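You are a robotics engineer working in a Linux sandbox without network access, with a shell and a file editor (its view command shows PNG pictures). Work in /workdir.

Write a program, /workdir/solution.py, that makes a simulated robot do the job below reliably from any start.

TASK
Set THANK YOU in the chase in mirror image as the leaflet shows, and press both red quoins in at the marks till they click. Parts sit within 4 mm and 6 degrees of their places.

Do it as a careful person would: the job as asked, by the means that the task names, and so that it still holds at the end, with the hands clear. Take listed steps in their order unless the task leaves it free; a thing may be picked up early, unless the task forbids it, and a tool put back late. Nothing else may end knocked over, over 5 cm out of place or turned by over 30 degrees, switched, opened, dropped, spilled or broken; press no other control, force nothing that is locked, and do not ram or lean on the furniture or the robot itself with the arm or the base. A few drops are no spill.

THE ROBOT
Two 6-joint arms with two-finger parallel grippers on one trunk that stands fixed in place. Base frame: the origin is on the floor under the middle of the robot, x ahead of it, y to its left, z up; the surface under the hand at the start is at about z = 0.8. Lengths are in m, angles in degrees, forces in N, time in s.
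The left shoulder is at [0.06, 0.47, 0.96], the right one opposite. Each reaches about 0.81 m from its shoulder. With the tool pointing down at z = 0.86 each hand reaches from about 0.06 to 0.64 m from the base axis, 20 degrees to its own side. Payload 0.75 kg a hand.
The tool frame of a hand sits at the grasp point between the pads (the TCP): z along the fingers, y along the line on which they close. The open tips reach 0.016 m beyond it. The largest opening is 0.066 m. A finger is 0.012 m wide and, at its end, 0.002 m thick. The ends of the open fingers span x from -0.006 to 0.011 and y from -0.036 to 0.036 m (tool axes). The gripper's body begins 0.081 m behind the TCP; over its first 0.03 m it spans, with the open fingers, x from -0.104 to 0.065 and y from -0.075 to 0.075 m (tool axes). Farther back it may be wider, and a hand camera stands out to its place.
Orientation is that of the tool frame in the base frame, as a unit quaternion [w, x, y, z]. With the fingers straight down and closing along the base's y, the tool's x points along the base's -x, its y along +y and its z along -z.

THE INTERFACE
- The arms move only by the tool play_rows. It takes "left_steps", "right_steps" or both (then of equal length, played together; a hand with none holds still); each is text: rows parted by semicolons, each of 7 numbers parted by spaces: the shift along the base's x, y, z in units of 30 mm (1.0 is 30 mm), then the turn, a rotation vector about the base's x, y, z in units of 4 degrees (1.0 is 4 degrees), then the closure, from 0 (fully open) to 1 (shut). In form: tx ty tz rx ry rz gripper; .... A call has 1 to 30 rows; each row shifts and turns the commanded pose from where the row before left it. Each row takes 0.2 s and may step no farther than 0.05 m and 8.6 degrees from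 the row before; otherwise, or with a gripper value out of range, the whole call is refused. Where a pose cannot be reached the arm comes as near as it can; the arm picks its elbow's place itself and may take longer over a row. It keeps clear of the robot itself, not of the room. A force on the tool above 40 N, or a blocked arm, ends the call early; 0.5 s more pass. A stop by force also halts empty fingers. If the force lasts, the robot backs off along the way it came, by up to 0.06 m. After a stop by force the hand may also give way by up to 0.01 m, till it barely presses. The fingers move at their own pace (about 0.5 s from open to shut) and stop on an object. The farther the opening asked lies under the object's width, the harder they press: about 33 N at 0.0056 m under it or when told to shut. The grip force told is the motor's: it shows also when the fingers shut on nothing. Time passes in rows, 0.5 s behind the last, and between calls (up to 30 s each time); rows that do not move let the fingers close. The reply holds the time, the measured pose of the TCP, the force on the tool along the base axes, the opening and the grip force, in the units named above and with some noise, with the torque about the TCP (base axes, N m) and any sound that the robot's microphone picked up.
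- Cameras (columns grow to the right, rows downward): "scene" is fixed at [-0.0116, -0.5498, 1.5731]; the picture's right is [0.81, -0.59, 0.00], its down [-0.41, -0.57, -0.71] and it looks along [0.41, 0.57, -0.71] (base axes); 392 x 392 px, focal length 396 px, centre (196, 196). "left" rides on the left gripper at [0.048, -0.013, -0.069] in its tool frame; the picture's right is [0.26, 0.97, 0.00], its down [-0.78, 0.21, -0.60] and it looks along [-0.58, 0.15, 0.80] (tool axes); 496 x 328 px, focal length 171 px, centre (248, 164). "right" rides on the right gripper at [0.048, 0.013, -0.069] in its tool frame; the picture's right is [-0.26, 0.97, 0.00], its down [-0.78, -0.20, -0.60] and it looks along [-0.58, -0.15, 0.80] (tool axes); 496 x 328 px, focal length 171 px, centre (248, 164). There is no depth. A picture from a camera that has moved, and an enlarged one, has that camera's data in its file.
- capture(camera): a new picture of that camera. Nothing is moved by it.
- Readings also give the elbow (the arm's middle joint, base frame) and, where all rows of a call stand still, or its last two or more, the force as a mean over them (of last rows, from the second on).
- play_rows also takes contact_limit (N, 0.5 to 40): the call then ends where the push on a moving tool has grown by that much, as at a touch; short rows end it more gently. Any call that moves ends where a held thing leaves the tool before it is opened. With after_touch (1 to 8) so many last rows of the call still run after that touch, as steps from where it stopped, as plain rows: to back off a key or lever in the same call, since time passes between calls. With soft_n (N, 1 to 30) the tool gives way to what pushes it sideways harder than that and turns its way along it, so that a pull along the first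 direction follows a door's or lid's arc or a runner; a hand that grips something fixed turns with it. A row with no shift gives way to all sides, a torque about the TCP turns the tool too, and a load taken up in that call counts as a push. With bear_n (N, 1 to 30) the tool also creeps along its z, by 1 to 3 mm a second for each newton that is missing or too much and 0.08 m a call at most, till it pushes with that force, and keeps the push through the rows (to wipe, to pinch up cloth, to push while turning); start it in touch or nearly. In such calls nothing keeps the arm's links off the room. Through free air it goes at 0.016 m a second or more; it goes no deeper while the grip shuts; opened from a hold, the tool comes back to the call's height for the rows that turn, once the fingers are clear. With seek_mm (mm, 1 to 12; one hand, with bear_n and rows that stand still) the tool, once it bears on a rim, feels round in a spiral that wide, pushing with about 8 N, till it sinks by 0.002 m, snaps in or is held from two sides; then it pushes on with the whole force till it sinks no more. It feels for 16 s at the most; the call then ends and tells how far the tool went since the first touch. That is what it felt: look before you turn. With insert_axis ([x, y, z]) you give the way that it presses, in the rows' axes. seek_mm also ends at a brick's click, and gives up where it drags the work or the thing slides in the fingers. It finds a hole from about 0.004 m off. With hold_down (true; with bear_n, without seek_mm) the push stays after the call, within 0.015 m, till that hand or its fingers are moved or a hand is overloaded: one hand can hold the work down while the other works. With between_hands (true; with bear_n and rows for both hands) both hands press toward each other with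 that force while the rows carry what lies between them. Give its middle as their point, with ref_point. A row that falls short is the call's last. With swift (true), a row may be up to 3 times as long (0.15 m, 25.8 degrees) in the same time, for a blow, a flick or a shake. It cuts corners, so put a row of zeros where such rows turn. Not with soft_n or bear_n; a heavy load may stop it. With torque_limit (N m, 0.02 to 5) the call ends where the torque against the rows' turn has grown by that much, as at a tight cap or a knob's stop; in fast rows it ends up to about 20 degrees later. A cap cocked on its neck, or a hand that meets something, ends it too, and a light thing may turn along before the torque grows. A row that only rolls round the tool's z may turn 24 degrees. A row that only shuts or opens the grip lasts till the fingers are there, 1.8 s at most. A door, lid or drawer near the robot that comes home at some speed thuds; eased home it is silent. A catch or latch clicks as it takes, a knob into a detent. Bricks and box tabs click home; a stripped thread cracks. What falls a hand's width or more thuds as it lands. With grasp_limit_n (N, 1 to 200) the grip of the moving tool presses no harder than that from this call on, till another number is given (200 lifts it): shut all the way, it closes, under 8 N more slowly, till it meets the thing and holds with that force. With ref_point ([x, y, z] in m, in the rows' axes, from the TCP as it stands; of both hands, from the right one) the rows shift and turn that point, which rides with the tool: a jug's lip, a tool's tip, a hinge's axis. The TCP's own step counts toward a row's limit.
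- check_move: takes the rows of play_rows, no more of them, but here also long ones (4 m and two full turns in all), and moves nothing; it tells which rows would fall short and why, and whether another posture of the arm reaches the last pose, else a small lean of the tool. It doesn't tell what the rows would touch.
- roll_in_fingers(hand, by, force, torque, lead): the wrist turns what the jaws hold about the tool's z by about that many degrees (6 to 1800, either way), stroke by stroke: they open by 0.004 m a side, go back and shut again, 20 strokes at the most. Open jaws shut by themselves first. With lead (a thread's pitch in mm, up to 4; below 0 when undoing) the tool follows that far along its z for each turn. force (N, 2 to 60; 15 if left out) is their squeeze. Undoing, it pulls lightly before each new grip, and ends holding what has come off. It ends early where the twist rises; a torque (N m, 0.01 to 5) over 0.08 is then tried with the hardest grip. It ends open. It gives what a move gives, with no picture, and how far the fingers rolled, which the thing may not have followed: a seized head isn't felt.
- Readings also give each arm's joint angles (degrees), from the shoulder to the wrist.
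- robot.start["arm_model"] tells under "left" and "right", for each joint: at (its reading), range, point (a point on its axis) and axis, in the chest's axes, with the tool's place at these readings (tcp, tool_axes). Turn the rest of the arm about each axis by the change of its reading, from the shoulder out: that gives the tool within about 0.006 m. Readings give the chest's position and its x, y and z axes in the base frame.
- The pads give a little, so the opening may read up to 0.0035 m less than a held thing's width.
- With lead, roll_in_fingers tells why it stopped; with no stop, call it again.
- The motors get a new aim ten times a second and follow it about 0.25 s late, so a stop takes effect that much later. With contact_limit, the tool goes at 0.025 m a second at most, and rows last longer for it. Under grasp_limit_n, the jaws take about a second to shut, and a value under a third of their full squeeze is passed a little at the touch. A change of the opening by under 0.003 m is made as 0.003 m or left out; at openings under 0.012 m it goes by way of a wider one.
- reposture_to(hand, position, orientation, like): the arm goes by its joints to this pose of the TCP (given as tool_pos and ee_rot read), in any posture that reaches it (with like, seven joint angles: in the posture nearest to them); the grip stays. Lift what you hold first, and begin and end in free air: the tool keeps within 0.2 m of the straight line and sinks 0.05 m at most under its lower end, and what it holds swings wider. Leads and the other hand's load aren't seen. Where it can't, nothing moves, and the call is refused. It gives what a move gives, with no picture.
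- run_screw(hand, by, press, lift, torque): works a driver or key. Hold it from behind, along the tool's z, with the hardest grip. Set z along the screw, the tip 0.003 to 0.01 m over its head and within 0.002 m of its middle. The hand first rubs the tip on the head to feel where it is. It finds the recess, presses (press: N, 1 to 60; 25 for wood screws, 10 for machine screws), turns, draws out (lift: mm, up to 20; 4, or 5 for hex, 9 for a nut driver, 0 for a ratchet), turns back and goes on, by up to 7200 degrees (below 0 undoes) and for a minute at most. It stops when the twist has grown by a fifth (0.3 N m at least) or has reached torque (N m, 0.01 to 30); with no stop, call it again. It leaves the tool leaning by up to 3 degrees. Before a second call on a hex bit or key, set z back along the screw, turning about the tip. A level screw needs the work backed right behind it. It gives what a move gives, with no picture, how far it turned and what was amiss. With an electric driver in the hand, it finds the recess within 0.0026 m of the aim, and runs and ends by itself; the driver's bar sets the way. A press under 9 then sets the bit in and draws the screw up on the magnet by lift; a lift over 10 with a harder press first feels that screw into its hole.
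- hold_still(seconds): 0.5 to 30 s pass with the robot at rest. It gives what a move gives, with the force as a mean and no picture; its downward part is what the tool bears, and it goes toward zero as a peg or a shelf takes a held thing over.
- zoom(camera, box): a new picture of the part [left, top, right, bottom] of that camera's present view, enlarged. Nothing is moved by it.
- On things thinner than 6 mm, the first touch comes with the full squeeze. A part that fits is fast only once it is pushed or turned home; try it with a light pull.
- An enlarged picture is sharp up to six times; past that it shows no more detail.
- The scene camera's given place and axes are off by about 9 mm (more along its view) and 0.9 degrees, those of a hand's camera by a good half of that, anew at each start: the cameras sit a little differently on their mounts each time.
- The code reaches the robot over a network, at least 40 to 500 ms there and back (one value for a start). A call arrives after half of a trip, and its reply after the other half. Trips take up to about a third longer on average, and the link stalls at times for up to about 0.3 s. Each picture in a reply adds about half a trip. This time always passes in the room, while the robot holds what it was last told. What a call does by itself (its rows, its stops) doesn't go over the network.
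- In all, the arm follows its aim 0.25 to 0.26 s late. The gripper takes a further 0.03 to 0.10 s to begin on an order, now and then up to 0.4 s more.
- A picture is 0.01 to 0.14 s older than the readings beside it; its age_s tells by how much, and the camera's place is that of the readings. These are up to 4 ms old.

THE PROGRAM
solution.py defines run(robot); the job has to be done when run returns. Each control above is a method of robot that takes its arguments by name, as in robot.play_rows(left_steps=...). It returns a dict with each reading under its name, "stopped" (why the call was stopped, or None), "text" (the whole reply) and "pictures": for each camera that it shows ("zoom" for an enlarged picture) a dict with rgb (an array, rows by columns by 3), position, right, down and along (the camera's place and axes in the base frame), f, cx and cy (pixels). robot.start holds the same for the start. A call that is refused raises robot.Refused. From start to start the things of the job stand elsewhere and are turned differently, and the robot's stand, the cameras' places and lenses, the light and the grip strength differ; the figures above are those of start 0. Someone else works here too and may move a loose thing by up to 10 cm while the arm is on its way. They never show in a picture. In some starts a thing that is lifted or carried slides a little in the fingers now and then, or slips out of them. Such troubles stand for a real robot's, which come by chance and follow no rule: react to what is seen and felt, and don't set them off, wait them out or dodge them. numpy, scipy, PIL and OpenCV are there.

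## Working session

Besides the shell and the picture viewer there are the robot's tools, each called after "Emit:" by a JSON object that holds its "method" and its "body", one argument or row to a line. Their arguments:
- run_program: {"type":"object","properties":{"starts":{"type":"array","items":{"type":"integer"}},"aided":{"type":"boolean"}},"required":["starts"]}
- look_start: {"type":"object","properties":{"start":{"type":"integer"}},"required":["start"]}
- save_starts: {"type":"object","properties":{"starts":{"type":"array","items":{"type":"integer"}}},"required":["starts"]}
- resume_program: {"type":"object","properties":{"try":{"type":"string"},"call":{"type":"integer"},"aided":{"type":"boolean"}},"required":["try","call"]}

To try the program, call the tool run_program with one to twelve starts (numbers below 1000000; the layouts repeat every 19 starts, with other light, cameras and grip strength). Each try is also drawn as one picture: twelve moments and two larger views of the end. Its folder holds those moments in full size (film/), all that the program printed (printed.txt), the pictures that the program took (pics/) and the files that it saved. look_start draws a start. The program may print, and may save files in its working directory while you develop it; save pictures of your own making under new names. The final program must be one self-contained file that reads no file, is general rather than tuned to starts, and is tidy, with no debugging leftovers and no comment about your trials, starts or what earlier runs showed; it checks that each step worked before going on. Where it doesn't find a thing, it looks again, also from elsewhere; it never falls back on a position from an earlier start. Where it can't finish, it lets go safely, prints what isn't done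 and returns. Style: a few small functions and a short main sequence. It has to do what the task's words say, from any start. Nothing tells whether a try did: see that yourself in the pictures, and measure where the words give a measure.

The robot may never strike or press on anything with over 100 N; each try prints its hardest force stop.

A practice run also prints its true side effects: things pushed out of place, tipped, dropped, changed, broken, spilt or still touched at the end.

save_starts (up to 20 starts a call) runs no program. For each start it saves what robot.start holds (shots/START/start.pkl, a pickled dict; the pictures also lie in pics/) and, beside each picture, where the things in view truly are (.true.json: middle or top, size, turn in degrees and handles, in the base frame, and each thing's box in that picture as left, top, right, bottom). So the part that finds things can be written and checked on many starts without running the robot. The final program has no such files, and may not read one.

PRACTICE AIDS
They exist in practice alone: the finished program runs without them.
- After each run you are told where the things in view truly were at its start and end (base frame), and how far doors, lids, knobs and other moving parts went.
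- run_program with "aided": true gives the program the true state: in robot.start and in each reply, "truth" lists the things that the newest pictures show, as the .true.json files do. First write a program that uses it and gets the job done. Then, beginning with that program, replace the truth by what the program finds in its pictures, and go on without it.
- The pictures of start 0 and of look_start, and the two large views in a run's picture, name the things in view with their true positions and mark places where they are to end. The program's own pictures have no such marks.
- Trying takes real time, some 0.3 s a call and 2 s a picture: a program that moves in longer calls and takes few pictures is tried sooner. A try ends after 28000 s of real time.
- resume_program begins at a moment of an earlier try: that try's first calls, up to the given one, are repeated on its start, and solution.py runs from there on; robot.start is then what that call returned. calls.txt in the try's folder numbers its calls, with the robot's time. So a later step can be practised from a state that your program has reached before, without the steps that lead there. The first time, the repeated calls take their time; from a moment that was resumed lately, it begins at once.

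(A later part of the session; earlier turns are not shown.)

```bash
cd /workdir && ls && cat mk.sh && wc -l src/*.py
```

```text
dev
mk.sh
mont.py
pics
runs
shots
show.py
solution.py
src
src_v1
src_v2
start0
tmp
#!/bin/bash
# mk.sh main.py : dev build (src modules + dev/devlog.py + the given main) -> solution.py
cd /workdir; M="geo shapes vision find arm room calib survey grasp form"
(cat src/geo.py dev/devlog.py; for f in $M; do [ $f != geo ] && [ -f src/$f.py ] && cat src/$f.py; done; cat "$@") | grep -v '#DEVIMPORT' > solution.py; python3 -c "import solution"
  167 src/arm.py
  135 src/calib.py
  205 src/find.py
  327 src/form.py
   55 src/geo.py
  237 src/grasp.py
  151 src/room.py
  173 src/shapes.py
  130 src/survey.py
  165 src/vision.py
 1745 total
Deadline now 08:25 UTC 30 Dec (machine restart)
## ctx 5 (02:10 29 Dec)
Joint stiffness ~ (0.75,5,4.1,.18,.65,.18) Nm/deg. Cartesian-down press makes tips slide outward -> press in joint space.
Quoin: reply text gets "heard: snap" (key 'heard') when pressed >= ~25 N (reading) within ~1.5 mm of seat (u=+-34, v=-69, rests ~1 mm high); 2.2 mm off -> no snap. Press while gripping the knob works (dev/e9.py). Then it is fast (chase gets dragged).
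```

```bash
cd /workdir && cat src/geo.py src/shapes.py src/vision.py
```

```text
import collections
import copy
import functools
import itertools

import cv2
import numpy as np
from numpy.linalg import inv, norm
from scipy.optimize import linear_sum_assignment
from scipy.spatial.transform import Rotation
from scipy.special import expit

MM, DEG = 1e-3, np.pi / 180
TABLE, MAT = 0.8, 0.808
RNG = np.random.default_rng(0)


# ---------------------------------------------------------------- poses

def frame(R=np.eye(3), p=(0, 0, 0)):
    """Pose(s) from rotation matrices and positions."""
    R, p = np.asarray(R), np.asarray(p)
    M = np.zeros(np.broadcast_shapes(R.shape[:-2], p.shape[:-1]) + (4, 4))
    M[..., :3, :3], M[..., :3, 3], M[..., 3, 3] = R, p, 1
    return M


def shift(x=0, y=0, z=0):
    return frame(p=(x, y, z))


def turn(axis, angle):
    """Pose(s) turned about "x", "y" or "z"."""
    i, j = {"x": (1, 2), "y": (2, 0), "z": (0, 1)}[axis]
    M = np.tile(np.eye(4), np.shape(angle) + (1, 1))
    M[..., i, i] = M[..., j, j] = np.cos(angle)
    M[..., j, i], M[..., i, j] = np.sin(angle), -np.sin(angle)
    return M


def twist(x):
    """Pose(s) from a shift and a rotation vector."""
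    return frame(Rotation.from_rotvec(x[..., 3:]).as_matrix(), x[..., :3])


def untwist(M):
    return np.concatenate([M[..., :3, 3], Rotation.from_matrix(M[..., :3, :3]).as_rotvec()], -1)


def apply(M, points):
    return points @ np.swapaxes(M[..., :3, :3], -1, -2) + M[..., None, :3, 3]


def corners(lo, hi):
    return np.array(list(itertools.product(*zip(lo, hi))))
from geo import *  #DEVIMPORT


# ---------------------------------------------------------------- what the things look like

def arc(x, y, radius, start, end):
    return [(x + radius * np.cos(a), y + radius * np.sin(a)) for a in np.linspace(start, end, 9) * DEG]


def mirrored(half):
    return half + [(-x, y) for x, y in half[::-1]]


def rectangle(x, y, a, b):
    return [(x - a, y - b), (x + a, y - b), (x + a, y + b), (x - a, y + b)]


GLYPHS = {  # block width and the outlines on its face, in mm
    "T": (25, [mirrored([(2.7, -15.1), (2.7, 9.7), (10.5, 9.7), (10.5, 15.1)])]),
    "H": (26, [mirrored([(5.6, -2.8), (5.6, -15.1), (11.1, -15.1), (11.1, 15.1), (5.6, 15.1), (5.6, 2.8)])]),
    "A": (28, [mirrored([(5, -9.3), (6.9, -15.1), (12.2, -15.1), (3.4, 15.1)]), [(0, 6.9), (3.5, -4), (-3.5, -4)]]),
    "N": (27, [[(-11.6, 15.1), (-6.1, 15.1), (-6.1, -5.2), (5.5, 15.1), (11.6, 15.1),
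                (11.6, -15.1), (6.1, -15.1), (6.1, 5.2), (-5.5, -15.1), (-11.6, -15.1)]]),
    "K": (26, [[(11.1, 15.1), (11.1, -15.1), (5.5, -15.1), (5.5, -5.9), (2, -1.8), (-5.1, -15.1),
                (-11.1, -15.1), (-1.7, 3), (-11.1, 15.1), (-3.9, 15.1), (5.5, 3), (5.5, 15.1)]]),
    "Y": (27, [mirrored([(2.8, -15.1), (2.8, -2.4), (11.7, 15.1), (5.6, 15.1), (0.1, 4.2)])]),
    "O": (27, [arc(0, 3.55, r, 0, 180) + arc(0, -3.55, r, 180, 360) for r in (11.6, 6.1)]),
    "U": (26, [[(-11.1, 15.1)] + arc(0, -4, 11.1, 180, 360) + [(11.1, 15.1), (5.6, 15.1)]
               + arc(0, -4, 5.6, 360, 180) + [(-5.6, 15.1)]]),
    "heart": (26, [mirrored([(0.1, -11.5)] + arc(5.5, 4.05, 5.65, -37, 168))]),
}
COLOUR_BOUNDS = {  # soft planes in the logarithms of red/green, green/blue and brightness
    "wood": [(38, -3, -1.8, -5.5), (-42, 48, 1.9, -2.7), (-4, -28, 0.3, 23)],
    "ink": [(58, -56, -4, 4.3), (-26, -40, -0.5, 16.6), (-27, 44, -0.1, 3.1)],
    "red": [(23, -26, 0.9, -3.5), (-1, 44, 2.1, 4)],
    "brown": [(64, -62, -3.9, 3.8), (-45, 21, 1.1, 12.2), (16, 42, 3.8, -4.4)],
    "pale": [(68, 10, 7, -2.1), (-40, -37, -6.1, 17.2), (-46, 50, 3.6, -2.1), (25, -31, -0.2, 6.9)],
    "blue": [(-26, 32, 2.2, 8.3), (-1, -40, -1.5, -4.3)],
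    "iron": [(30, 0, 0, 4), (-30, 0, 0, 4), (0, 25, 0, 5.5), (0, -25, 0, 5.5), (0, 0, -8, 2)],
    "table": [(40, 0, 0, -1), (-20, 20, 0, 4), (0, 15, 2, -1)],
    "paper": [(-40, -40, 0, 7), (0, 0, 10, -4)],
    "mat": [(-100, 0, 0, -1), (0, 50, 0, 1)],
    "steel": [(0, 0, 0, 0.3)],
}
COLOURS = [*COLOUR_BOUNDS, "type"]  # type is wood, ink or red


class Shape:
    """A rigid thing as boxes, with points sampled on its edges and on its faces (sizes given in mm)."""

    def __init__(self, step):
        self.step, self.boxes = step, []
        self.edges = np.zeros((0, 4, 3))  # place, direction, the normals of both faces
        self.skin = np.zeros((0, 2, 3))  # place, normal
        self.colour = np.zeros(0, int)

    def edge(self, a, b, normal, other):
        a, b = np.array(a, float), np.array(b, float)
        count = int(norm(b - a) / self.step + 0.6)
        rows = [[(a + (b - a) * (i + 0.5) / count) * MM, (b - a) / norm(b - a), normal, other] for i in range(count)]
        self.edges = np.concatenate([self.edges, np.reshape(rows, (-1, 4, 3))])

    def face(self, lo, hi, normal, colour, step):
        counts = np.maximum(np.round(abs(np.array(hi) - lo) / step), 1)
        grid = itertools.product(*[a + (b - a) * (np.arange(n) + 0.5) / n for a, b, n in zip(lo, hi, counts)])
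        rows = np.array([[np.array(p) * MM, normal] for p in grid])
        self.skin = np.concatenate([self.skin, rows])
        self.colour = np.r_[self.colour, [COLOURS.index(colour)] * len(rows)]

    def box(self, lo, hi, colour, top=1.2):
        ends, axes = np.array([lo, hi], float), np.eye(3)
        self.boxes.append(ends * MM)
        for i, a in itertools.product(range(3), (0, 1)):
            side, j = ends.copy(), (i + 1) % 3
            side[:, i] = ends[a, i]
            self.face(*side, axes[i] * (2 * a - 1), colour, self.step * (top if (i, a) == (2, 1) else 2))
            for b in (0, 1):
                side[:, j] = ends[b, j]
                self.edge(*side, axes[i] * (2 * a - 1), axes[j] * (2 * b - 1))
        return self

    def hull(self):
        return np.concatenate([corners(*box) for box in self.boxes])

    def size(self):
        return np.ptp(self.hull, axis=0)

    def middle(self):
        return (self.hull.min(0) + self.hull.max(0)) / 2

    def lever(self):
        """The shifts and turns that move the thing's outline by about one unit."""
        squares = self.edges[:, 0].var(0)
        return np.r_[1, 1, 1, 0.8 / np.sqrt(squares.sum() - squares)]

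    def pattern(self, outlines, z, colour):
        """Outlines drawn on the top face."""
        up, depth = (0, 0, 1), np.full(len(self.skin), -99.0)
        for outline in outlines:
            for a, b in zip(outline, outline[1:] + outline[:1]):
                self.edge((*a, z), (*b, z), up, up)
            inside = np.array([cv2.pointPolygonTest(np.float32(outline), tuple(p / MM), True) for p in self.skin[:, 0, :2]])
            depth = np.minimum(abs(depth), abs(inside)) * np.where((depth > 0) ^ (inside > 0), 1, -1)
        top = self.skin[:, 1, 2] > 0.5
        self.colour[top & (depth > 0)], self.skin[top, 0, 2] = COLOURS.index(colour), z * MM
        plain = ~top | (abs(depth) > 0.9)
        self.skin, self.colour = self.skin[plain], self.colour[plain]
        return self


BODY, FLOOR = 20.5, 8


def solid(length, width, height, colour, step, top=1.2):
    return Shape(step).box((-length / 2, -width / 2, 0), (length / 2, width / 2, height), colour, top)


def chase_shape():
    shape, up = Shape(7), (0, 0, 1)
    for lo, hi in [((-92, -89.5), (92, -77.5)), ((-92, 77.5), (92, 89.5)),
                   ((-92, -77.5), (-80, 77.5)), ((80, -77.5), (92, 77.5))]:
        shape.boxes.append(np.array([(*lo, 0), (*hi, 18)]) * MM)
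        shape.face((*lo, 18), (*hi, 18), up, "iron", 6)
    shape.boxes.append(np.array([(-80, -77.5, 0), (80, 77.5, FLOOR)]) * MM)
    for x in (-34, 34):
        shape.face((x - 20, -85.5, 18), (x + 20, -81.5, 18), up, "iron", 2.7)
    shape.pattern([rectangle(x, -83.5, 20, 3) for x in (-34, 34)], 18, "red")
    for outline, foot, way in [(rectangle(0, 0, 92, 89.5), 0, 1), (rectangle(0, 0, 80, 77.5), FLOOR, -1)]:
        for a, b in zip(np.array(outline), np.roll(outline, -1, 0)):
            out = way * np.cross([*(b - a), 0], up) / norm(b - a)
            shape.edge((*a, 18), (*b, 18), up, up)
            shape.edge((*a, foot), (*b, foot), out, out)
            for z, normal in [(0, 4 * out), (18, -4 * out)] * (way > 0):  # the table beside the frame
                shape.face((*a, z) + 3 * out, (*b, z) + 3 * out, normal, "table", 5)
    return shape


def leaflet_shape():
    """The lower part of the leaflet's face, with its foot along x."""
    shape, up = Shape(8), (0, 0, 1)
    shape.boxes.append(np.array([(-225, 0, -120), (225, 300, 0)]) * MM)
    shape.face((-205, 2, 0), (205, 26, 0), up, "paper", 12)
    shape.face((-205, -7, 4), (205, -7, 4), up, "table", 12)
    for a, b in [((-210, 0), (210, 0)), ((-210, 0), (-210, 90)), ((210, 0), (210, 90))]:
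        shape.edge((*a, 0), (*b, 0), up, up)
    return shape


def fingers_shape():
    """The outline of the open fingers as their camera sees it, in the tool's axes."""
    shape, seen = Shape(3), (0.45, 0, -0.9)
    for side in (-1, 1):
        for ends in [((8.5, 35.3, 15), (14.3, 48.5, -14)), ((7.4, 33.2, 16), (-0.4, 33.2, 16)), ((-1.8, 33.3, 15), (-12, 36, -14))]:
            shape.edge(*np.multiply(ends, (1, side, 1)), seen, seen)
        shape.face((0, side * 34, -10), (7, side * 34, 13), seen, "iron", 3)
    shape.boxes.append(np.array([(-12, -48, -14), (14, 48, 16)]) * MM)
    return shape


SHAPES = {name: solid(width, 34, BODY, "wood", 3, 0.9).pattern(outlines, 22.5, "red" if name == "heart" else "ink")
          for name, (width, outlines) in GLYPHS.items()}
SHAPES.update(
    side=solid(154, 13, 18, "brown", 4.5), spacer=solid(132, 10, 18, "pale", 4.5), blue=solid(132, 13, 18, "blue", 4.5),
    border=solid(132, 13, BODY, "wood", 4.5, 0.6).pattern(
        [[(x - 4.8, 0), (x, -4.8), (x + 4.8, 0), (x, 4.8)] for x in range(-60, 61, 12)], 22.3, "ink"),
    quoin=solid(50, 14.5, 15.3, "steel", 3).box((-14.7, -5.4, 15.3), (14.7, 5.4, 34.3), "red"),
    block=solid(26.5, 34, 21, "type", 3), stick=solid(132, 13, 21, "type", 4.5),
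    mat=solid(206, 321, 8, "mat", 10), clutter=solid(200, 400, 75, "type", 50),
    chase=chase_shape(), leaflet=leaflet_shape(), fingers=fingers_shape())
from shapes import *  #DEVIMPORT


# ---------------------------------------------------------------- matching shapes to pictures

def ramp(x, zero, one):
    return np.clip((x - zero) / (one - zero), 0, 1)


def colour_maps(log):
    """How well each pixel fits each of COLOURS, from -1 to 1."""
    red, green, blue = np.moveaxis(log, -1, 0)
    tones = np.stack([red - green, green - blue, green - 4.5, np.ones_like(red)])
    maps = [expit(np.tensordot(np.float32(planes), tones, 1)).prod(0) for planes in COLOUR_BOUNDS.values()]
    return np.stack(maps + [np.max(maps[:3], 0)], -1) * 2 - 1


def hidden(eye, points, boxes, margin=0.3 * MM):
    """Which points have one of the boxes between them and the eye."""
    ray = points - eye
    ray[abs(ray) < 1e-9] = 1e-9
    ends = (np.array(boxes)[:, :, None] + [[[margin]], [[-margin]]] - eye) / ray
    enter, leave = ends.min(1).max(-1), ends.max(1).min(-1)
    return ((enter < leave) & (enter < 1) & (leave > 0)).any(0)


class View:
    """A picture, its camera's pose and the evidence for edges and colours in it."""

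    def __init__(self, picture, camera, free=None, balance=0):
        self.camera, self.f = camera, picture["f"]
        self.rgb = picture["rgb"]  #DEV
        self.centre = np.array([picture["cx"], picture["cy"]]) - 0.5
        self.image = cv2.GaussianBlur(np.float32(picture["rgb"]), (0, 0), 0.8) + 12
        self.log = np.log(self.image) - np.float32(balance)
        self.free = np.ones(self.log.shape[:2], np.float32) if free is None else free
        self.blurred = {}
        self.edges = self.skin = slice(None)  # which of a shape's points count

    def evidence(self, blur):
        """Per pixel: the edges' doubled angle as a vector, whether the view is free, and the colours."""
        level = round(2 * np.log2(max(blur, 0.7)))
        if None not in self.blurred:
            dx, dy = (cv2.Sobel(self.log, cv2.CV_32F, *d) / 8 for d in ((1, 0), (0, 1)))
            xx, xy, yy = (dx * dx).mean(2), (dx * dy).mean(2), (dy * dy).mean(2)
            peak = cv2.dilate(xx + yy, np.ones((3, 3))) + 0.015 ** 2
            maps = np.dstack([(yy - xx) / peak, -2 * xy / peak, np.ones_like(xx), colour_maps(self.log)])
            self.blurred[None] = maps * self.free[..., None]
        if level not in self.blurred:
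            sigma = 2 ** (level / 2)
            maps = cv2.GaussianBlur(self.blurred[None], (0, 0), sigma)
            maps[..., :2] *= np.hypot(1, sigma / 1.1)
            maps[..., :2] /= np.maximum(norm(maps[..., :2], axis=2, keepdims=True), 1)
            self.blurred[level] = np.pad(maps, ((1, 1), (1, 1), (0, 0)))
        return self.blurred[level]

    def pixels(self, points):
        return self.f * points[..., :2] / np.maximum(points[..., 2:], MM) + self.centre

    def project(self, poses, points):
        """Columns, rows and depths of the points for each pose."""
        K = np.array([[self.f, 0, self.centre[0]], [0, self.f, self.centre[1]], [0, 0, 1]])
        P = np.float32(K @ (inv(self.camera) @ poses)[:, :3]).reshape(-1, 4)
        u, v, depth = (P @ np.float32(np.c_[points, np.ones(len(points))].T)).reshape(len(poses), 3, -1).swapaxes(0, 1)
        depth = np.maximum(depth, np.float32(MM))
        return u / depth, v / depth, depth

    def facing(self, poses, points, normals):
        """The cosine between each normal and the way to the camera."""
        eye = np.float32(np.einsum("kij,ki->kj", poses[:, :3, :3], self.camera[:3, 3] - poses[:, :3, 3]))
        return (eye @ np.float32(normals.T) - np.float32((points * normals).sum(1))) / norm(eye, axis=1, keepdims=True)

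    def score(self, shape, poses, blur, every=1):
        """For each pose: the summed evidence of edges, the edges in view, and the same for colours."""
        maps = self.evidence(blur * self.f / np.median(norm(poses[:, :3, 3] - self.camera[:3, 3], axis=1)))
        height, width, depth = maps.shape
        flat = maps.ravel()

        def index(u, v):
            return (np.int32(np.clip(v + 1.5, 0, height - 1)) * width + np.int32(np.clip(u + 1.5, 0, width - 1))) * depth

        P, D, A, B = shape.edges[self.edges][::every].swapaxes(0, 1)
        (u, v, z), (u2, v2, _) = self.project(poses, P), self.project(poses, P + D * MM)
        du, dv, at = u2 - u, v2 - v, index(u, v)
        length = np.sqrt(du * du + dv * dv) + 1e-6
        a, b = self.facing(poses, P, A), self.facing(poses, P, B)
        weight = np.minimum(length * z / (self.f * MM), 1) * (np.maximum(a, b) > 0)
        weight *= np.where(np.minimum(a, b) > 0, np.minimum(np.minimum(a, b) * 4, 1), 1)
        along = (flat[at] * (du * du - dv * dv) + flat[at + 1] * 2 * du * dv) / length ** 2
        (S, N), colour = shape.skin[self.skin][::every].swapaxes(0, 1), shape.colour[self.skin][::every]
        spot, area = index(*self.project(poses, S)[:2]), np.clip(self.facing(poses, S, N), 0, 1)
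        return every * np.array([(weight * along).sum(1), (weight * flat[at + 2]).sum(1),
                                 (area * flat[spot + 3 + colour]).sum(1), (area * flat[spot + 2]).sum(1)])

    def sample(self, image, uv):
        uv = np.float32(uv)
        return cv2.remap(image, uv[..., 0], uv[..., 1], cv2.INTER_LINEAR, borderMode=cv2.BORDER_CONSTANT)

    def nearest_edges(self, uv, normal, reach):
        """How far along each normal the picture has an edge, and how strong it is."""
        steps = np.arange(-reach - 1, reach + 1.01, 0.5)
        line = uv[:, None] + steps[:, None] * normal[:, None]
        sideways = normal[:, None, ::-1] * [1, -1]
        profile = sum(self.sample(self.image, line + k * sideways) for k in (-1.5, 0, 1.5)) + 1
        slope = norm((profile[:, 2:] - profile[:, :-2]) / profile.mean(1, keepdims=True), axis=2)
        before, here, after, steps = slope[:, :-2], slope[:, 1:-1], slope[:, 2:], steps[2:-2]
        free = self.sample(self.free, line) > 0.99
        strength = norm(np.log(profile[:, 3:-1] / profile[:, 1:-3]), axis=2) * (free[:, :-4] & free[:, 4:])
        worth = (here >= before) * (here > after) * np.minimum(strength, 0.12) * np.exp(-(steps / reach) ** 2)
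        best = np.arange(len(uv)), worth.argmax(1)
        bend = np.minimum(before[best] - 2 * here[best] + after[best], -1e-6)
        return steps[best[1]] + 0.25 * ((before[best] - after[best]) / bend).clip(-1, 1), strength[best] * (worth[best] > 0)

    def matches(self, shape, pose, reach):
        """The shape's visible edge points with the picture's lines near them, as rows of linear equations."""
        M = inv(self.camera) @ pose
        eye, (P, D, A, B) = inv(M)[:3, 3], shape.edges[self.edges].swapaxes(0, 1)
        a, b = (((eye - P) * N).sum(1) / norm(eye - P, axis=1) for N in (A, B))
        ok = (np.maximum(a, b) > 0) & (abs(np.minimum(a, b)) > 0.1) & (apply(M, P)[:, 2] > 0.02)
        ok[np.argmax(a)] = True
        P, D = P[ok], D[ok]
        seen = apply(M, P)
        uv, scale = self.pixels(seen), self.f / max(np.median(seen[:, 2]), 0.02)
        normal = (self.pixels(apply(M, P + D * MM)) - uv)[:, ::-1] * [1, -1]
        normal /= norm(normal, axis=1, keepdims=True) + 1e-9
        reach = np.clip(round(reach * scale), 2, 12)
        error, strength = self.nearest_edges(uv, normal, reach)
        slope = np.c_[normal, -(normal * (uv - self.centre)).sum(1) / self.f] * self.f / np.maximum(seen[:, 2:], MM)
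        slope, noise = slope @ M[:3, :3], max(1, self.f / 300)
        return np.c_[slope, np.cross(P, slope), error, ramp(strength, 0.015, 0.05) / noise ** 2, np.full(len(P), reach / 3)]


def merit(views, shape, poses, blur, every=1):
    edge, edges, colour, skin = sum(view.score(shape, poses, blur, every) for view in views)
    return edge - 0.25 * edges + 0.5 * (colour - 0.15 * skin)


def jiggled(shape, poses, spread, count):
    """Random poses round each of the given ones, which come first."""
    x = RNG.normal(size=(len(poses), count, 6)) * spread * (np.arange(count) > 0)[:, None]
    return poses[:, None] @ shift(*shape.middle) @ twist(x.reshape(-1, 6)).reshape(-1, count, 4, 4) @ shift(*-shape.middle)


def climb(views, shape, poses, blurs, count=40, every=3, free=1, cost=lambda poses: 0):
    """Random search from each pose, coarse to fine."""
    for blur in np.array(blurs) * MM:
        tries = jiggled(shape, poses, 0.7 * blur * shape.lever * free, count)
        flat = tries.reshape(-1, 4, 4)
        merits = np.concatenate([merit(views, shape, part, blur, every) - cost(part) for part in np.array_split(flat, len(flat) // 1000 + 1)])
        merits = merits.reshape(-1, count)
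        poses = tries[np.arange(len(poses)), merits.argmax(1)]
    return poses, merits.max(1)


def refine(views, shape, pose, sigma, reaches=(2, 1.5, 1), centre=None):
    """The pose that fits the edges best, held to the first one (or centre) by sigma, and how firmly the edges fix it."""
    start, prior = pose if centre is None else centre, np.diag(np.asarray(sigma) ** -2.0)
    for reach in reaches:
        rows = np.concatenate([view.matches(shape, pose, reach * MM) for view in views])
        J, (error, trust, scale), x = rows[:, :6], rows[:, 6:].T, np.zeros(6)
        for _ in range(5):
            weighted = J.T * trust / (1 + ((error - J @ x) / scale) ** 2) ** 2
            x = np.linalg.solve(weighted @ J + prior, weighted @ error - prior @ untwist(inv(start) @ pose))
        pose = pose @ twist(x)
    return pose, weighted @ J
```

```bash
cd /workdir && cat src/find.py src/arm.py
```

```text
from vision import *  #DEVIMPORT


# ---------------------------------------------------------------- finding loose parts

class Thing:
    """Something on the table; its readings hold a (merit, pose) for each kind that it might be."""

    def __init__(self, kind, pose, readings=None):
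        self.kind, self.pose, self.readings = kind, pose, readings

    @property
    def shape(self):
        return SHAPES[self.kind]

    @property
    def middle(self):
        return middles(self.shape, self.pose)


QUARTERS = frame(Rotation.create_group("O").as_matrix())


def lowest(shape, poses):
    return apply(poses, shape.hull)[..., 2].min(-1)


def middles(shape, poses):
    return apply(poses, shape.middle[None])[..., 0, :]


def seated(shape, poses, height):
    poses = poses.copy()
    poses[..., 2, 3] += height - lowest(shape, poses)
    return poses


def distinct(shape, poses, merits, count, apart):
    """The best poses that stand apart from each other."""
    order, places, kept = np.argsort(-merits)[:2000], middles(shape, poses), []
    while len(order) and len(kept) < count:
        kept.append(order[0])
        order = order[norm(((places[order] - places[order[0]]) @ poses[order[0], :3, :3]) / apart, axis=1) > 1]
    return poses[kept]


def oddness(shape, poses):
    """The price of poses in which a part leans, floats, is sunk in the table or stands on its face."""
    afloat = np.maximum(abs(lowest(shape, poses) - 0.804) / MM - 6, 0)
    leaning = np.minimum((1 - abs(poses[:, 2, :3]).max(1)) / 0.004, 1)
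    return 3 * afloat ** 2 + 8 * leaning + 200 * (poses[:, 2, 2] < -0.4)


def levelled(shape, poses):
    """The poses turned about the part's middle to lie flat on their lowest face."""
    R = poses[:, :3, :3]
    axis = R[np.arange(len(R)), :, abs(R[:, 2]).argmax(1)]
    spin = np.cross(axis * np.sign(axis[:, 2:]), (0, 0, 1))
    spin *= (np.arccos(abs(axis[:, 2]).clip(0, 1)) / (norm(spin, axis=1) + 1e-9))[:, None]
    return frame(Rotation.from_rotvec(spin).as_matrix() @ R, middles(shape, poses)) @ shift(*-shape.middle)


def hunt(views, shape, poses, count, cost=oddness):
    """Whittles many guesses down to the best few, improving them on the way."""
    for blur, every, tries, keep in [(2.8, 5, 1, 60), (2.8, 5, 12, 20), (2, 4, 20, 8), (2, 3, 30, 4), (1.4, 2, 40, 2), (1, 2, 40, 1)]:
        poses, merits = climb(views, shape, poses, [blur], tries, every, cost=lambda poses: cost(shape, poses))
        poses, merits = poses[np.argsort(-merits)], -np.sort(-merits)
        cells, seen = np.round(middles(shape, poses[:20000])[:, :2] / 0.02), collections.Counter()
        ranks = np.array([seen.update([cell]) or seen[cell] for cell in map(tuple, cells)])
        poses = poses[np.flatnonzero(ranks <= keep * (1 if count > 2 else 99))[:keep * count]]
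    return np.array([refine(views, shape, pose, 3 * MM * shape.lever)[0] for pose in poses])


def resting(shape, spots, count):
    """Random poses of a part that stands, lies or leans over one of the spots."""
    rests = QUARTERS[(abs(QUARTERS[:, 2, :3]) @ shape.size < 0.04) & (QUARTERS[:, 2, 2] > -0.5)]
    odds = 1 + 3 * rests[:, 2, 2].round()
    poses = turn("z", RNG.uniform(0, 2 * np.pi, count)) @ RNG.choice(rests, count, p=odds / odds.sum()) @ shift(*-shape.middle)
    poses = jiggled(shape, poses, RNG.uniform(0, 3 * MM, (count, 1, 1)) * shape.lever * (RNG.random((count, 1, 1)) < 0.6), 2)[:, 1]
    poses[:, :2, 3] += RNG.choice(spots, count) + RNG.uniform(-2 * MM, 2 * MM, (count, 2))
    return seated(shape, poses, RNG.uniform(TABLE, MAT + MM, count))


def colour_share(views, colour, points):
    """In what share of the views each point shows that colour."""
    shown, seen = sum(view.sample(view.evidence(3)[1:-1, 1:-1, [3 + COLOURS.index(colour), 2]],
                                  view.pixels(apply(inv(view.camera), points))[None])[0] for view in views).T
    return (shown + seen) / (2 * seen + 0.6)


def support(views, shape, pose, blur=MM):
    """Which share of the shape's edges in view the pictures show, how well the colours fit, and the edges in view."""
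    edge, edges, colour, skin = sum(view.score(shape, pose[None], blur) for view in views)[:, 0]
    return edge / (edges + 5), colour / (skin + 5), edges


def seeing(views, shape, pose):
    return [view for view in views if view.score(shape, pose[None], 2 * MM, 3)[1, 0] > 5] or views


def likes(kind):
    """The kinds that a part of this kind might be taken for."""
    return list(GLYPHS) if kind in GLYPHS else [kind]


def reread(views, kinds, shape, pose):
    """A found thing read as each of the kinds, with any of its faces up."""
    views, readings = seeing(views, shape, pose), {}
    sites = np.r_[pose[None], levelled(shape, pose[None])]
    if shape.size[0] > 0.1:
        sites = (sites[:, None] @ frame(p=np.outer(range(-12, 13, 6), (MM, 0, 0)))).reshape(-1, 4, 4)
    for kind in kinds:
        new = SHAPES[kind]
        cost = functools.partial(oddness, new)
        poses = (sites[:, None] @ shift(*shape.middle) @ QUARTERS @ shift(*-new.middle)).reshape(-1, 4, 4)
        poses = poses[np.argsort(cost(poses) - merit(views, new, poses, 2.8 * MM, 2))[:max(12, 60 // len(kinds))]]
        poses, merits = climb(views, new, poses, (2, 2, 1.4), 20, 2, cost=cost)
        poses = climb(views, new, poses[np.argsort(-merits)[:max(2, 8 // len(kinds))]], (1.4, 1, 1), 50, 1, cost=cost)[0]
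        poses = np.array([refine(views, new, pose, 3 * MM * new.lever)[0] for pose in poses])
        merits = merit(views, new, poses, MM) - cost(poses)
        readings[kind] = merits.max(), poses[merits.argmax()]
    kind = max(readings, key=lambda kind: readings[kind][0])
    return Thing(kind, readings[kind][1], readings)


def unhidden(view, thing, others):
    """The view, blind to the points of the thing that are hidden in it."""
    view, shape = copy.copy(view), thing.shape
    points = apply(thing.pose, np.r_[shape.edges[:, 0], shape.skin[:, 0]])
    covered = [hidden((inv(t.pose) @ view.camera)[:3, 3], apply(inv(t.pose), points), t.shape.boxes) for t in [thing, *others]]
    edges, skin = np.split(~np.any(covered, 0), [len(shape.edges)])
    if edges.any() and skin.any():
        view.edges, view.skin = edges, skin
    return view


def fit_near(views, thing, others, sigma):
    """The pose within about sigma of the thing's that fits best, with its merit and support."""
    def cost(poses):
        return ((untwist(inv(thing.pose) @ poses) / sigma) ** 2).sum(1)

    views, shape = [unhidden(view, thing, others) for view in views], thing.shape
    poses = jiggled(shape, thing.pose[None], sigma, 600)[0]
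    poses = poses[np.argsort(cost(poses) - merit(views, shape, poses, 2 * MM, 2))[:5]]
    poses = np.r_[thing.pose[None], climb(views, shape, poses, (2, 1.4, 1), 30, 2, np.minimum(sigma / shape.lever / (3 * MM), 1), cost)[0]]
    poses = np.array([refine(views, shape, pose, sigma, centre=thing.pose)[0] for pose in poses])
    merits = merit(views, shape, poses, 0.7 * MM) - cost(poses)
    return poses[merits.argmax()], merits.max(), support(views, shape, poses[merits.argmax()])[0]


def track(views, thing, others, sigma, mishaps=(), toll=15):
    """Follows a thing from its known pose. Gives the new pose, its support, and whether it has
    jumped: by far more than sigma, or by one of the mishaps (moves in its own axes)."""
    guesses = [(np.eye(4), sigma), (np.eye(4), 5 * sigma)] + [(mishap, 2 * sigma) for mishap in mishaps]
    fits = [fit_near(views, Thing(thing.kind, thing.pose @ move), others, spread) for move, spread in guesses]
    best = np.argmax([merit - toll * (i > 0) for i, (_, merit, _) in enumerate(fits)])
    note("track", thing.kind, (untwist(inv(thing.pose) @ fits[best][0]) / np.repeat([MM, DEG], 3)).round(1), fits[best][2], "gain", np.round([fit[1] - fits[0][1] for fit in fits[1:]]), f"JUMP{best}" * int(best > 0))  #DEV
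    record("track", kind=thing.kind, before=thing.pose, pose=fits[best][0], fits=fits, sigma=sigma, cameras=[view.camera for view in views], others=[(t.kind, t.pose) for t in others], support=[fits[best][2]])  #DEV
    return fits[best][0], fits[best][2], best > 0


def distances(points, boxes):
    """From each point to the nearest box; below zero inside."""
    nearest = np.inf
    for lo, hi in boxes:
        out = np.maximum(lo - points, points - hi)
        nearest = np.minimum(nearest, norm(out.clip(0), axis=-1) + out.max(-1).clip(None, 0))
    return nearest


def overlap(thing, other):
    core = (thing.shape.skin[:, 0] + thing.shape.middle) / 2
    return (distances(apply(inv(other.pose) @ thing.pose, np.r_[core, thing.shape.skin[:, 0]]), other.shape.boxes) < -MM).mean() > 0.04


def assign(things, wanted):
    """Gives out the wanted kinds among the things so that their readings fit best."""
    merits = np.array([[max(thing.readings.get(kind, [0])[0], 0) for kind in wanted] for thing in things]).reshape(-1, len(wanted))
    chosen = [(things[i], wanted[j]) for i, j in zip(*linear_sum_assignment(-merits)) if merits[i, j] > 0]
    for thing, kind in chosen:
        thing.kind, thing.pose = kind, thing.readings[kind][1]
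    return [thing for thing, _ in chosen]


def find_parts(views, wanted, lo, hi, known):
    """Parts like the wanted kinds that the views show between lo and hi, beside the known things."""
    grid = np.mgrid[lo[0]:hi[0]:4 * MM, lo[1]:hi[1]:4 * MM, 0.818:0.819].reshape(3, -1).T
    for thing in known:
        grid = grid[distances(apply(inv(thing.pose), grid), thing.shape.boxes) > 3 * MM]
    things, families = [], collections.defaultdict(list)
    for kind in wanted:
        families["block" if kind in GLYPHS else "stick" if kind == "border" else kind].append(kind)
    for family, kinds in families.items():
        shape, count = SHAPES[family], int(1.4 * len(kinds) + 3)
        shares = colour_share(views, "red" if family == "quoin" else COLOURS[shape.colour[0]], grid)
        spots = grid[np.argsort(-shares)[:400 + 110 * len(kinds)], :2]
        poses = hunt(views, shape, resting(shape, spots, 60000), 3 * count)
        merits = merit(views, shape, poses, MM) - oddness(shape, poses)
        things += [reread(views, likes(kinds[0]), shape, pose) for pose in distinct(shape, poses, merits, count, shape.size * 0.4)]
    found = []
    for thing in sorted(things, key=lambda thing: -thing.readings[thing.kind][0]):
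        edges, colours, _ = support(views, thing.shape, thing.pose)
        if edges > 0.28 and colours > -0.1 and not any(overlap(thing, other) for other in known + found):
            found.append(thing)
    return found
from find import *  #DEVIMPORT


# ---------------------------------------------------------------- the arms

SHOULDERS = {"left": np.array([0.06, 0.47, 0.96]), "right": np.array([0.06, -0.47, 0.96])}
UPPER, BEND, FOREARM, HAND = np.hypot(0.06, 0.3), np.arctan2(0.06, 0.3), 0.3, 0.2
SLACK = np.array([0.12, 0.9, 0.35, 0.13, 0.15, 0.18]) * DEG  # how far friction holds each joint behind its aim
STIFFNESS = np.array([1.2, 4.6, 4.4, 0.95, 1.8, 0.6]) / DEG  # N m a radian
BULGES = np.array([(-104, 0, -120), (65, 0, -70), (0, 75, -80), (0, -75, -80), (0, 0, -200)]) * MM  # of the hand
OPEN, TIP = 66 * MM, np.array([3.5, 0, 16]) * MM
FINGER = [(16, -1.4, 8.4, 2), (1, -6.7, 11.4, 8.8), (-14, -12, 14.4, 15.5), (-39, -19, 19, 26), (-55, -22, 27, 30)]  # z, x, x, y
WIDE, NEAR = [0, 0, 496, 328], [93, 0, 403, 205]  # boxes of a hand camera's picture


def forward(q, shoulder):
    q = np.moveaxis(q, -1, 0)
    return (shift(*shoulder) @ turn("z", q[0]) @ turn("y", q[1]) @ shift(0.06, 0, 0.3) @ turn("y", q[2]) @ shift(z=FOREARM)
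            @ turn("z", q[3]) @ turn("y", q[4]) @ turn("z", q[5]) @ shift(z=HAND))


def backward(M, shoulder):
    """Joint angles for tool poses; a pose out of reach gives a straight elbow."""
    x, y, z = np.moveaxis(M[..., :3, 3] - HAND * M[..., :3, 2] - shoulder, -1, 0)
    waist = np.arctan2(y, x)
    elbow = np.arccos(np.clip((x * x + y * y + z * z - UPPER ** 2 - FOREARM ** 2) / (2 * UPPER * FOREARM), -1, 1))
    pitch = np.arctan2(np.hypot(x, y), z) - np.arctan2(FOREARM * np.sin(elbow), UPPER + FOREARM * np.cos(elbow))
    W = turn("y", -pitch - elbow) @ turn("z", -waist) @ M
    return np.stack([waist, pitch - BEND, elbow + BEND, np.arctan2(W[..., 1, 2], W[..., 0, 2]),
                     np.arccos(np.clip(W[..., 2, 2], -1, 1)), np.arctan2(W[..., 2, 1], -W[..., 2, 0])], -1)


def sag(q):
    """How far gravity holds each joint off its aim."""
    forearm = turn("y", q[1] + q[2]) @ turn("z", q[3])
    hand = (forearm @ turn("y", q[4]))[:3, 2]
    return DEG * np.array([0, -1.2 * np.sin(q[1]) - 0.43 * forearm[0, 2], -0.44 * forearm[0, 2] - 0.58 * hand[0],
                           0.4 * np.cross(forearm[:3, 2], hand)[2], 0.22 * np.cross(forearm[:3, 1], hand)[2], 0])


def camera_of(picture):
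    axes = np.array([picture["right"], picture["down"], picture["along"]]).T
    return frame(Rotation.from_matrix(axes).as_matrix(), picture["position"])


class Arm:
    """One arm with its hand and camera. Poses given to it and by it are true ones, as far as it is calibrated."""

    def __init__(self, robot, name):
        self.robot, self.name, self.shoulder = robot, name, SHOULDERS[name]
        self.errors = np.zeros(12)  # of the joints' readings and of the camera's mount
        self.moves, self.balance, self.opening, self.held = 0, np.zeros(3), OPEN, None
        self.snapped, self.setbacks = False, []  # whether a snap was heard; poses at which things went wrong
        self.aim = self.read(robot.start)
        self.given_mount = inv(self.aim) @ camera_of(robot.start["pictures"][name])

    def call(self, control, **arguments):
        reply = getattr(self.robot, control)(**arguments)
        heard(reply)  #DEV
        self.snapped |= "snap" in reply["text"]
        return reply

    def read(self, reply):
        w, x, y, z = reply[self.name + "_ee_rot"]
        tool = frame(Rotation.from_quat([x, y, z, w]).as_matrix(), reply[self.name + "_tool_pos"])
        self.q, self.width = backward(tool, self.shoulder), reply[self.name + "_width"]
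        return tool

    @property
    def pose(self):
        return forward(self.q + self.errors[:6], self.shoulder)

    @property
    def mount(self):
        return self.given_mount @ twist(self.errors[6:])

    def joints(self, poses):
        return backward(poses, self.shoulder) - self.errors[:6]

    def strain(self, poses):
        """0 for an easy pose, 1 at the limit of what the arm can reach."""
        q = np.moveaxis(self.joints(poses), -1, 0) / DEG
        off_trunk = (apply(poses, BULGES) - (0, 9, 0.83)).max(-1).min(-1)
        limits = [(0.19 - off_trunk) / 0.025, (abs(q[0]) - 70) / 30, (q[1] - 50) / 17, (-q[1] - 15) / 20, (65 - q[2]) / 26, (q[2] - 125) / 20,
                  (abs(q[3]) - 60) / 50, (q[4] - 105) / 16, (35 - q[4]) / 20, (abs(q[5]) - 150) / 17]
        return np.max(limits, 0).clip(0)

    def raised(self, pose, height):
        """The pose lifted to that height, and drawn toward the shoulder as far as reach demands."""
        inward = (self.shoulder - pose[:3, 3]) * (1, 1, 0)
        options = frame(p=np.linspace(0, 0.2, 41)[:, None] * inward + (0, 0, max(height - pose[2, 3], 0))) @ pose
        return options[np.argmin(self.strain(options).clip(1) + np.linspace(0, 0.1, 41))]

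    def play(self, aims):
        """Sends the joints through the aims; tells whether all of it ran."""
        rows, ok = [], True
        for pose in forward(np.array(aims), self.shoulder):
            move, spin = pose[:3, 3] - self.aim[:3, 3], untwist(pose @ inv(self.aim))[3:] / DEG
            count = int(max(norm(move) / 0.049, norm(spin) / 8.5)) + 1
            row = [*move / count / 0.03, *spin / count / 4, np.clip(1 - self.opening / OPEN, 0, 1)]
            rows, self.aim = rows + [" ".join(f"{x:.6f}" for x in row)] * count, pose
        while rows and ok:
            reply = self.call("play_rows", **{self.name + "_steps": ";".join(rows[:30])})
            rows, tool = rows[30:], self.read(reply)
            ok = not reply["stopped"] and "out of reach" not in reply["text"]
        if not ok:
            self.aim, self.moves = tool, 0
        return ok

    def move(self, *poses, pace=0.04, touch=False):
        """Goes through the poses at pace (m a row), leading each joint by its sag and friction."""
        aims, q = [], self.q
        for pose in poses:
            step = self.joints(pose) - q
            length = max(norm(pose[:3, 3] - forward(q + self.errors[:6], self.shoulder)[:3, 3]),
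                         0.3 * norm(untwist(inv(forward(q + self.errors[:6], self.shoulder)) @ pose)[3:]), 0.2 * abs(step).max())
            count, lead = int(length / pace) + 2, SLACK * np.sign(step) * (abs(step) > 0.03 * DEG)
            shares = np.minimum(np.arange(1, count + 1) / (count - 0.7), 1)
            aims += [q + 0.7 * lead] * (pace < 0.02) + [q + lead + share * step for share in shares]
            q = q + step
        ok = self.play([aim + sag(aim) for aim in aims + [aims[-1], q]])
        record("move", arm=self.name, goal=q, q=self.q, aim=q + sag(q), touch=touch, step=step, rows=len(aims))  #DEV
        if ok and not touch:  # the rows are relative: learn where the command truly stands
            self.moves += 1
            miss = np.clip(self.q - q, -DEG, DEG) * (lead != 0)
            self.aim = forward(q + sag(q) + miss * max(1 / self.moves, 0.3), self.shoulder)
            return abs(self.q - q).max() < 2.5 * DEG or self.moves < 4
        return ok

    def bear(self, point, forces):
        """Pushes down at a point with one force after the other, till a snap is heard, and lets up."""
        q, tip = self.q, inv(self.pose) @ (*point, 1)
        levers = ((forward(q + 1e-4 * np.eye(6), self.shoulder) - forward(q, self.shoulder)) @ tip)[:, 2] / 1e-4
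        for force in forces:
            if self.snapped or not self.play([q + sag(q) - force * levers / STIFFNESS] * 4):
                break
        note("bear", force, self.snapped, (forward(self.q, self.shoulder) - forward(q, self.shoulder))[:3] @ tip / MM)  #DEV
        self.play([self.q + sag(self.q)] * 2)

    def grip(self, opening):
        self.opening = opening
        self.play([backward(self.aim, self.shoulder)])

    def picture(self, box=NEAR):
        if box is WIDE:
            reply = self.call("capture", camera=self.name)
            record("truth", truth=reply.get("truth"))  #DEV
            return reply["pictures"][self.name]
        return self.call("zoom", camera=self.name, box=box)["pictures"]["zoom"]

    def angles(self, picture):
        return backward(camera_of(picture) @ inv(self.given_mount), self.shoulder)

    def view(self, picture, margin=2 * MM):
        """The picture with its true camera, and with the fingers masked."""
        view = View(picture, forward(self.angles(picture) + self.errors[:6], self.shoulder) @ self.mount, None, self.balance)
        for side, pair in itertools.product((-1, 1), zip(FINGER, FINGER[1:] + [(-75, -22, 27, 30)])):
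            points = np.concatenate([corners((a, 0.1 * (16 - z), z), (b, y, z)) for z, a, b, y in pair]) * MM + (0, self.width / 2, 0)
            points = (points * (1, side, 1))[:, None] + corners([-margin] * 3, [margin] * 3)
            outline = np.clip(view.pixels(apply(inv(self.mount), points.reshape(-1, 3))), -9999, 9999)
            cv2.fillConvexPoly(view.free, cv2.convexHull(np.int32(outline)), 0)
        return view

    def look(self, box=NEAR):
        picture = self.picture(box)
        record("look", arm=self.name, picture=picture, errors=self.errors, mount=self.given_mount, width=self.width, balance=self.balance)  #DEV
        return self.view(picture, 1.2 * MM)
```

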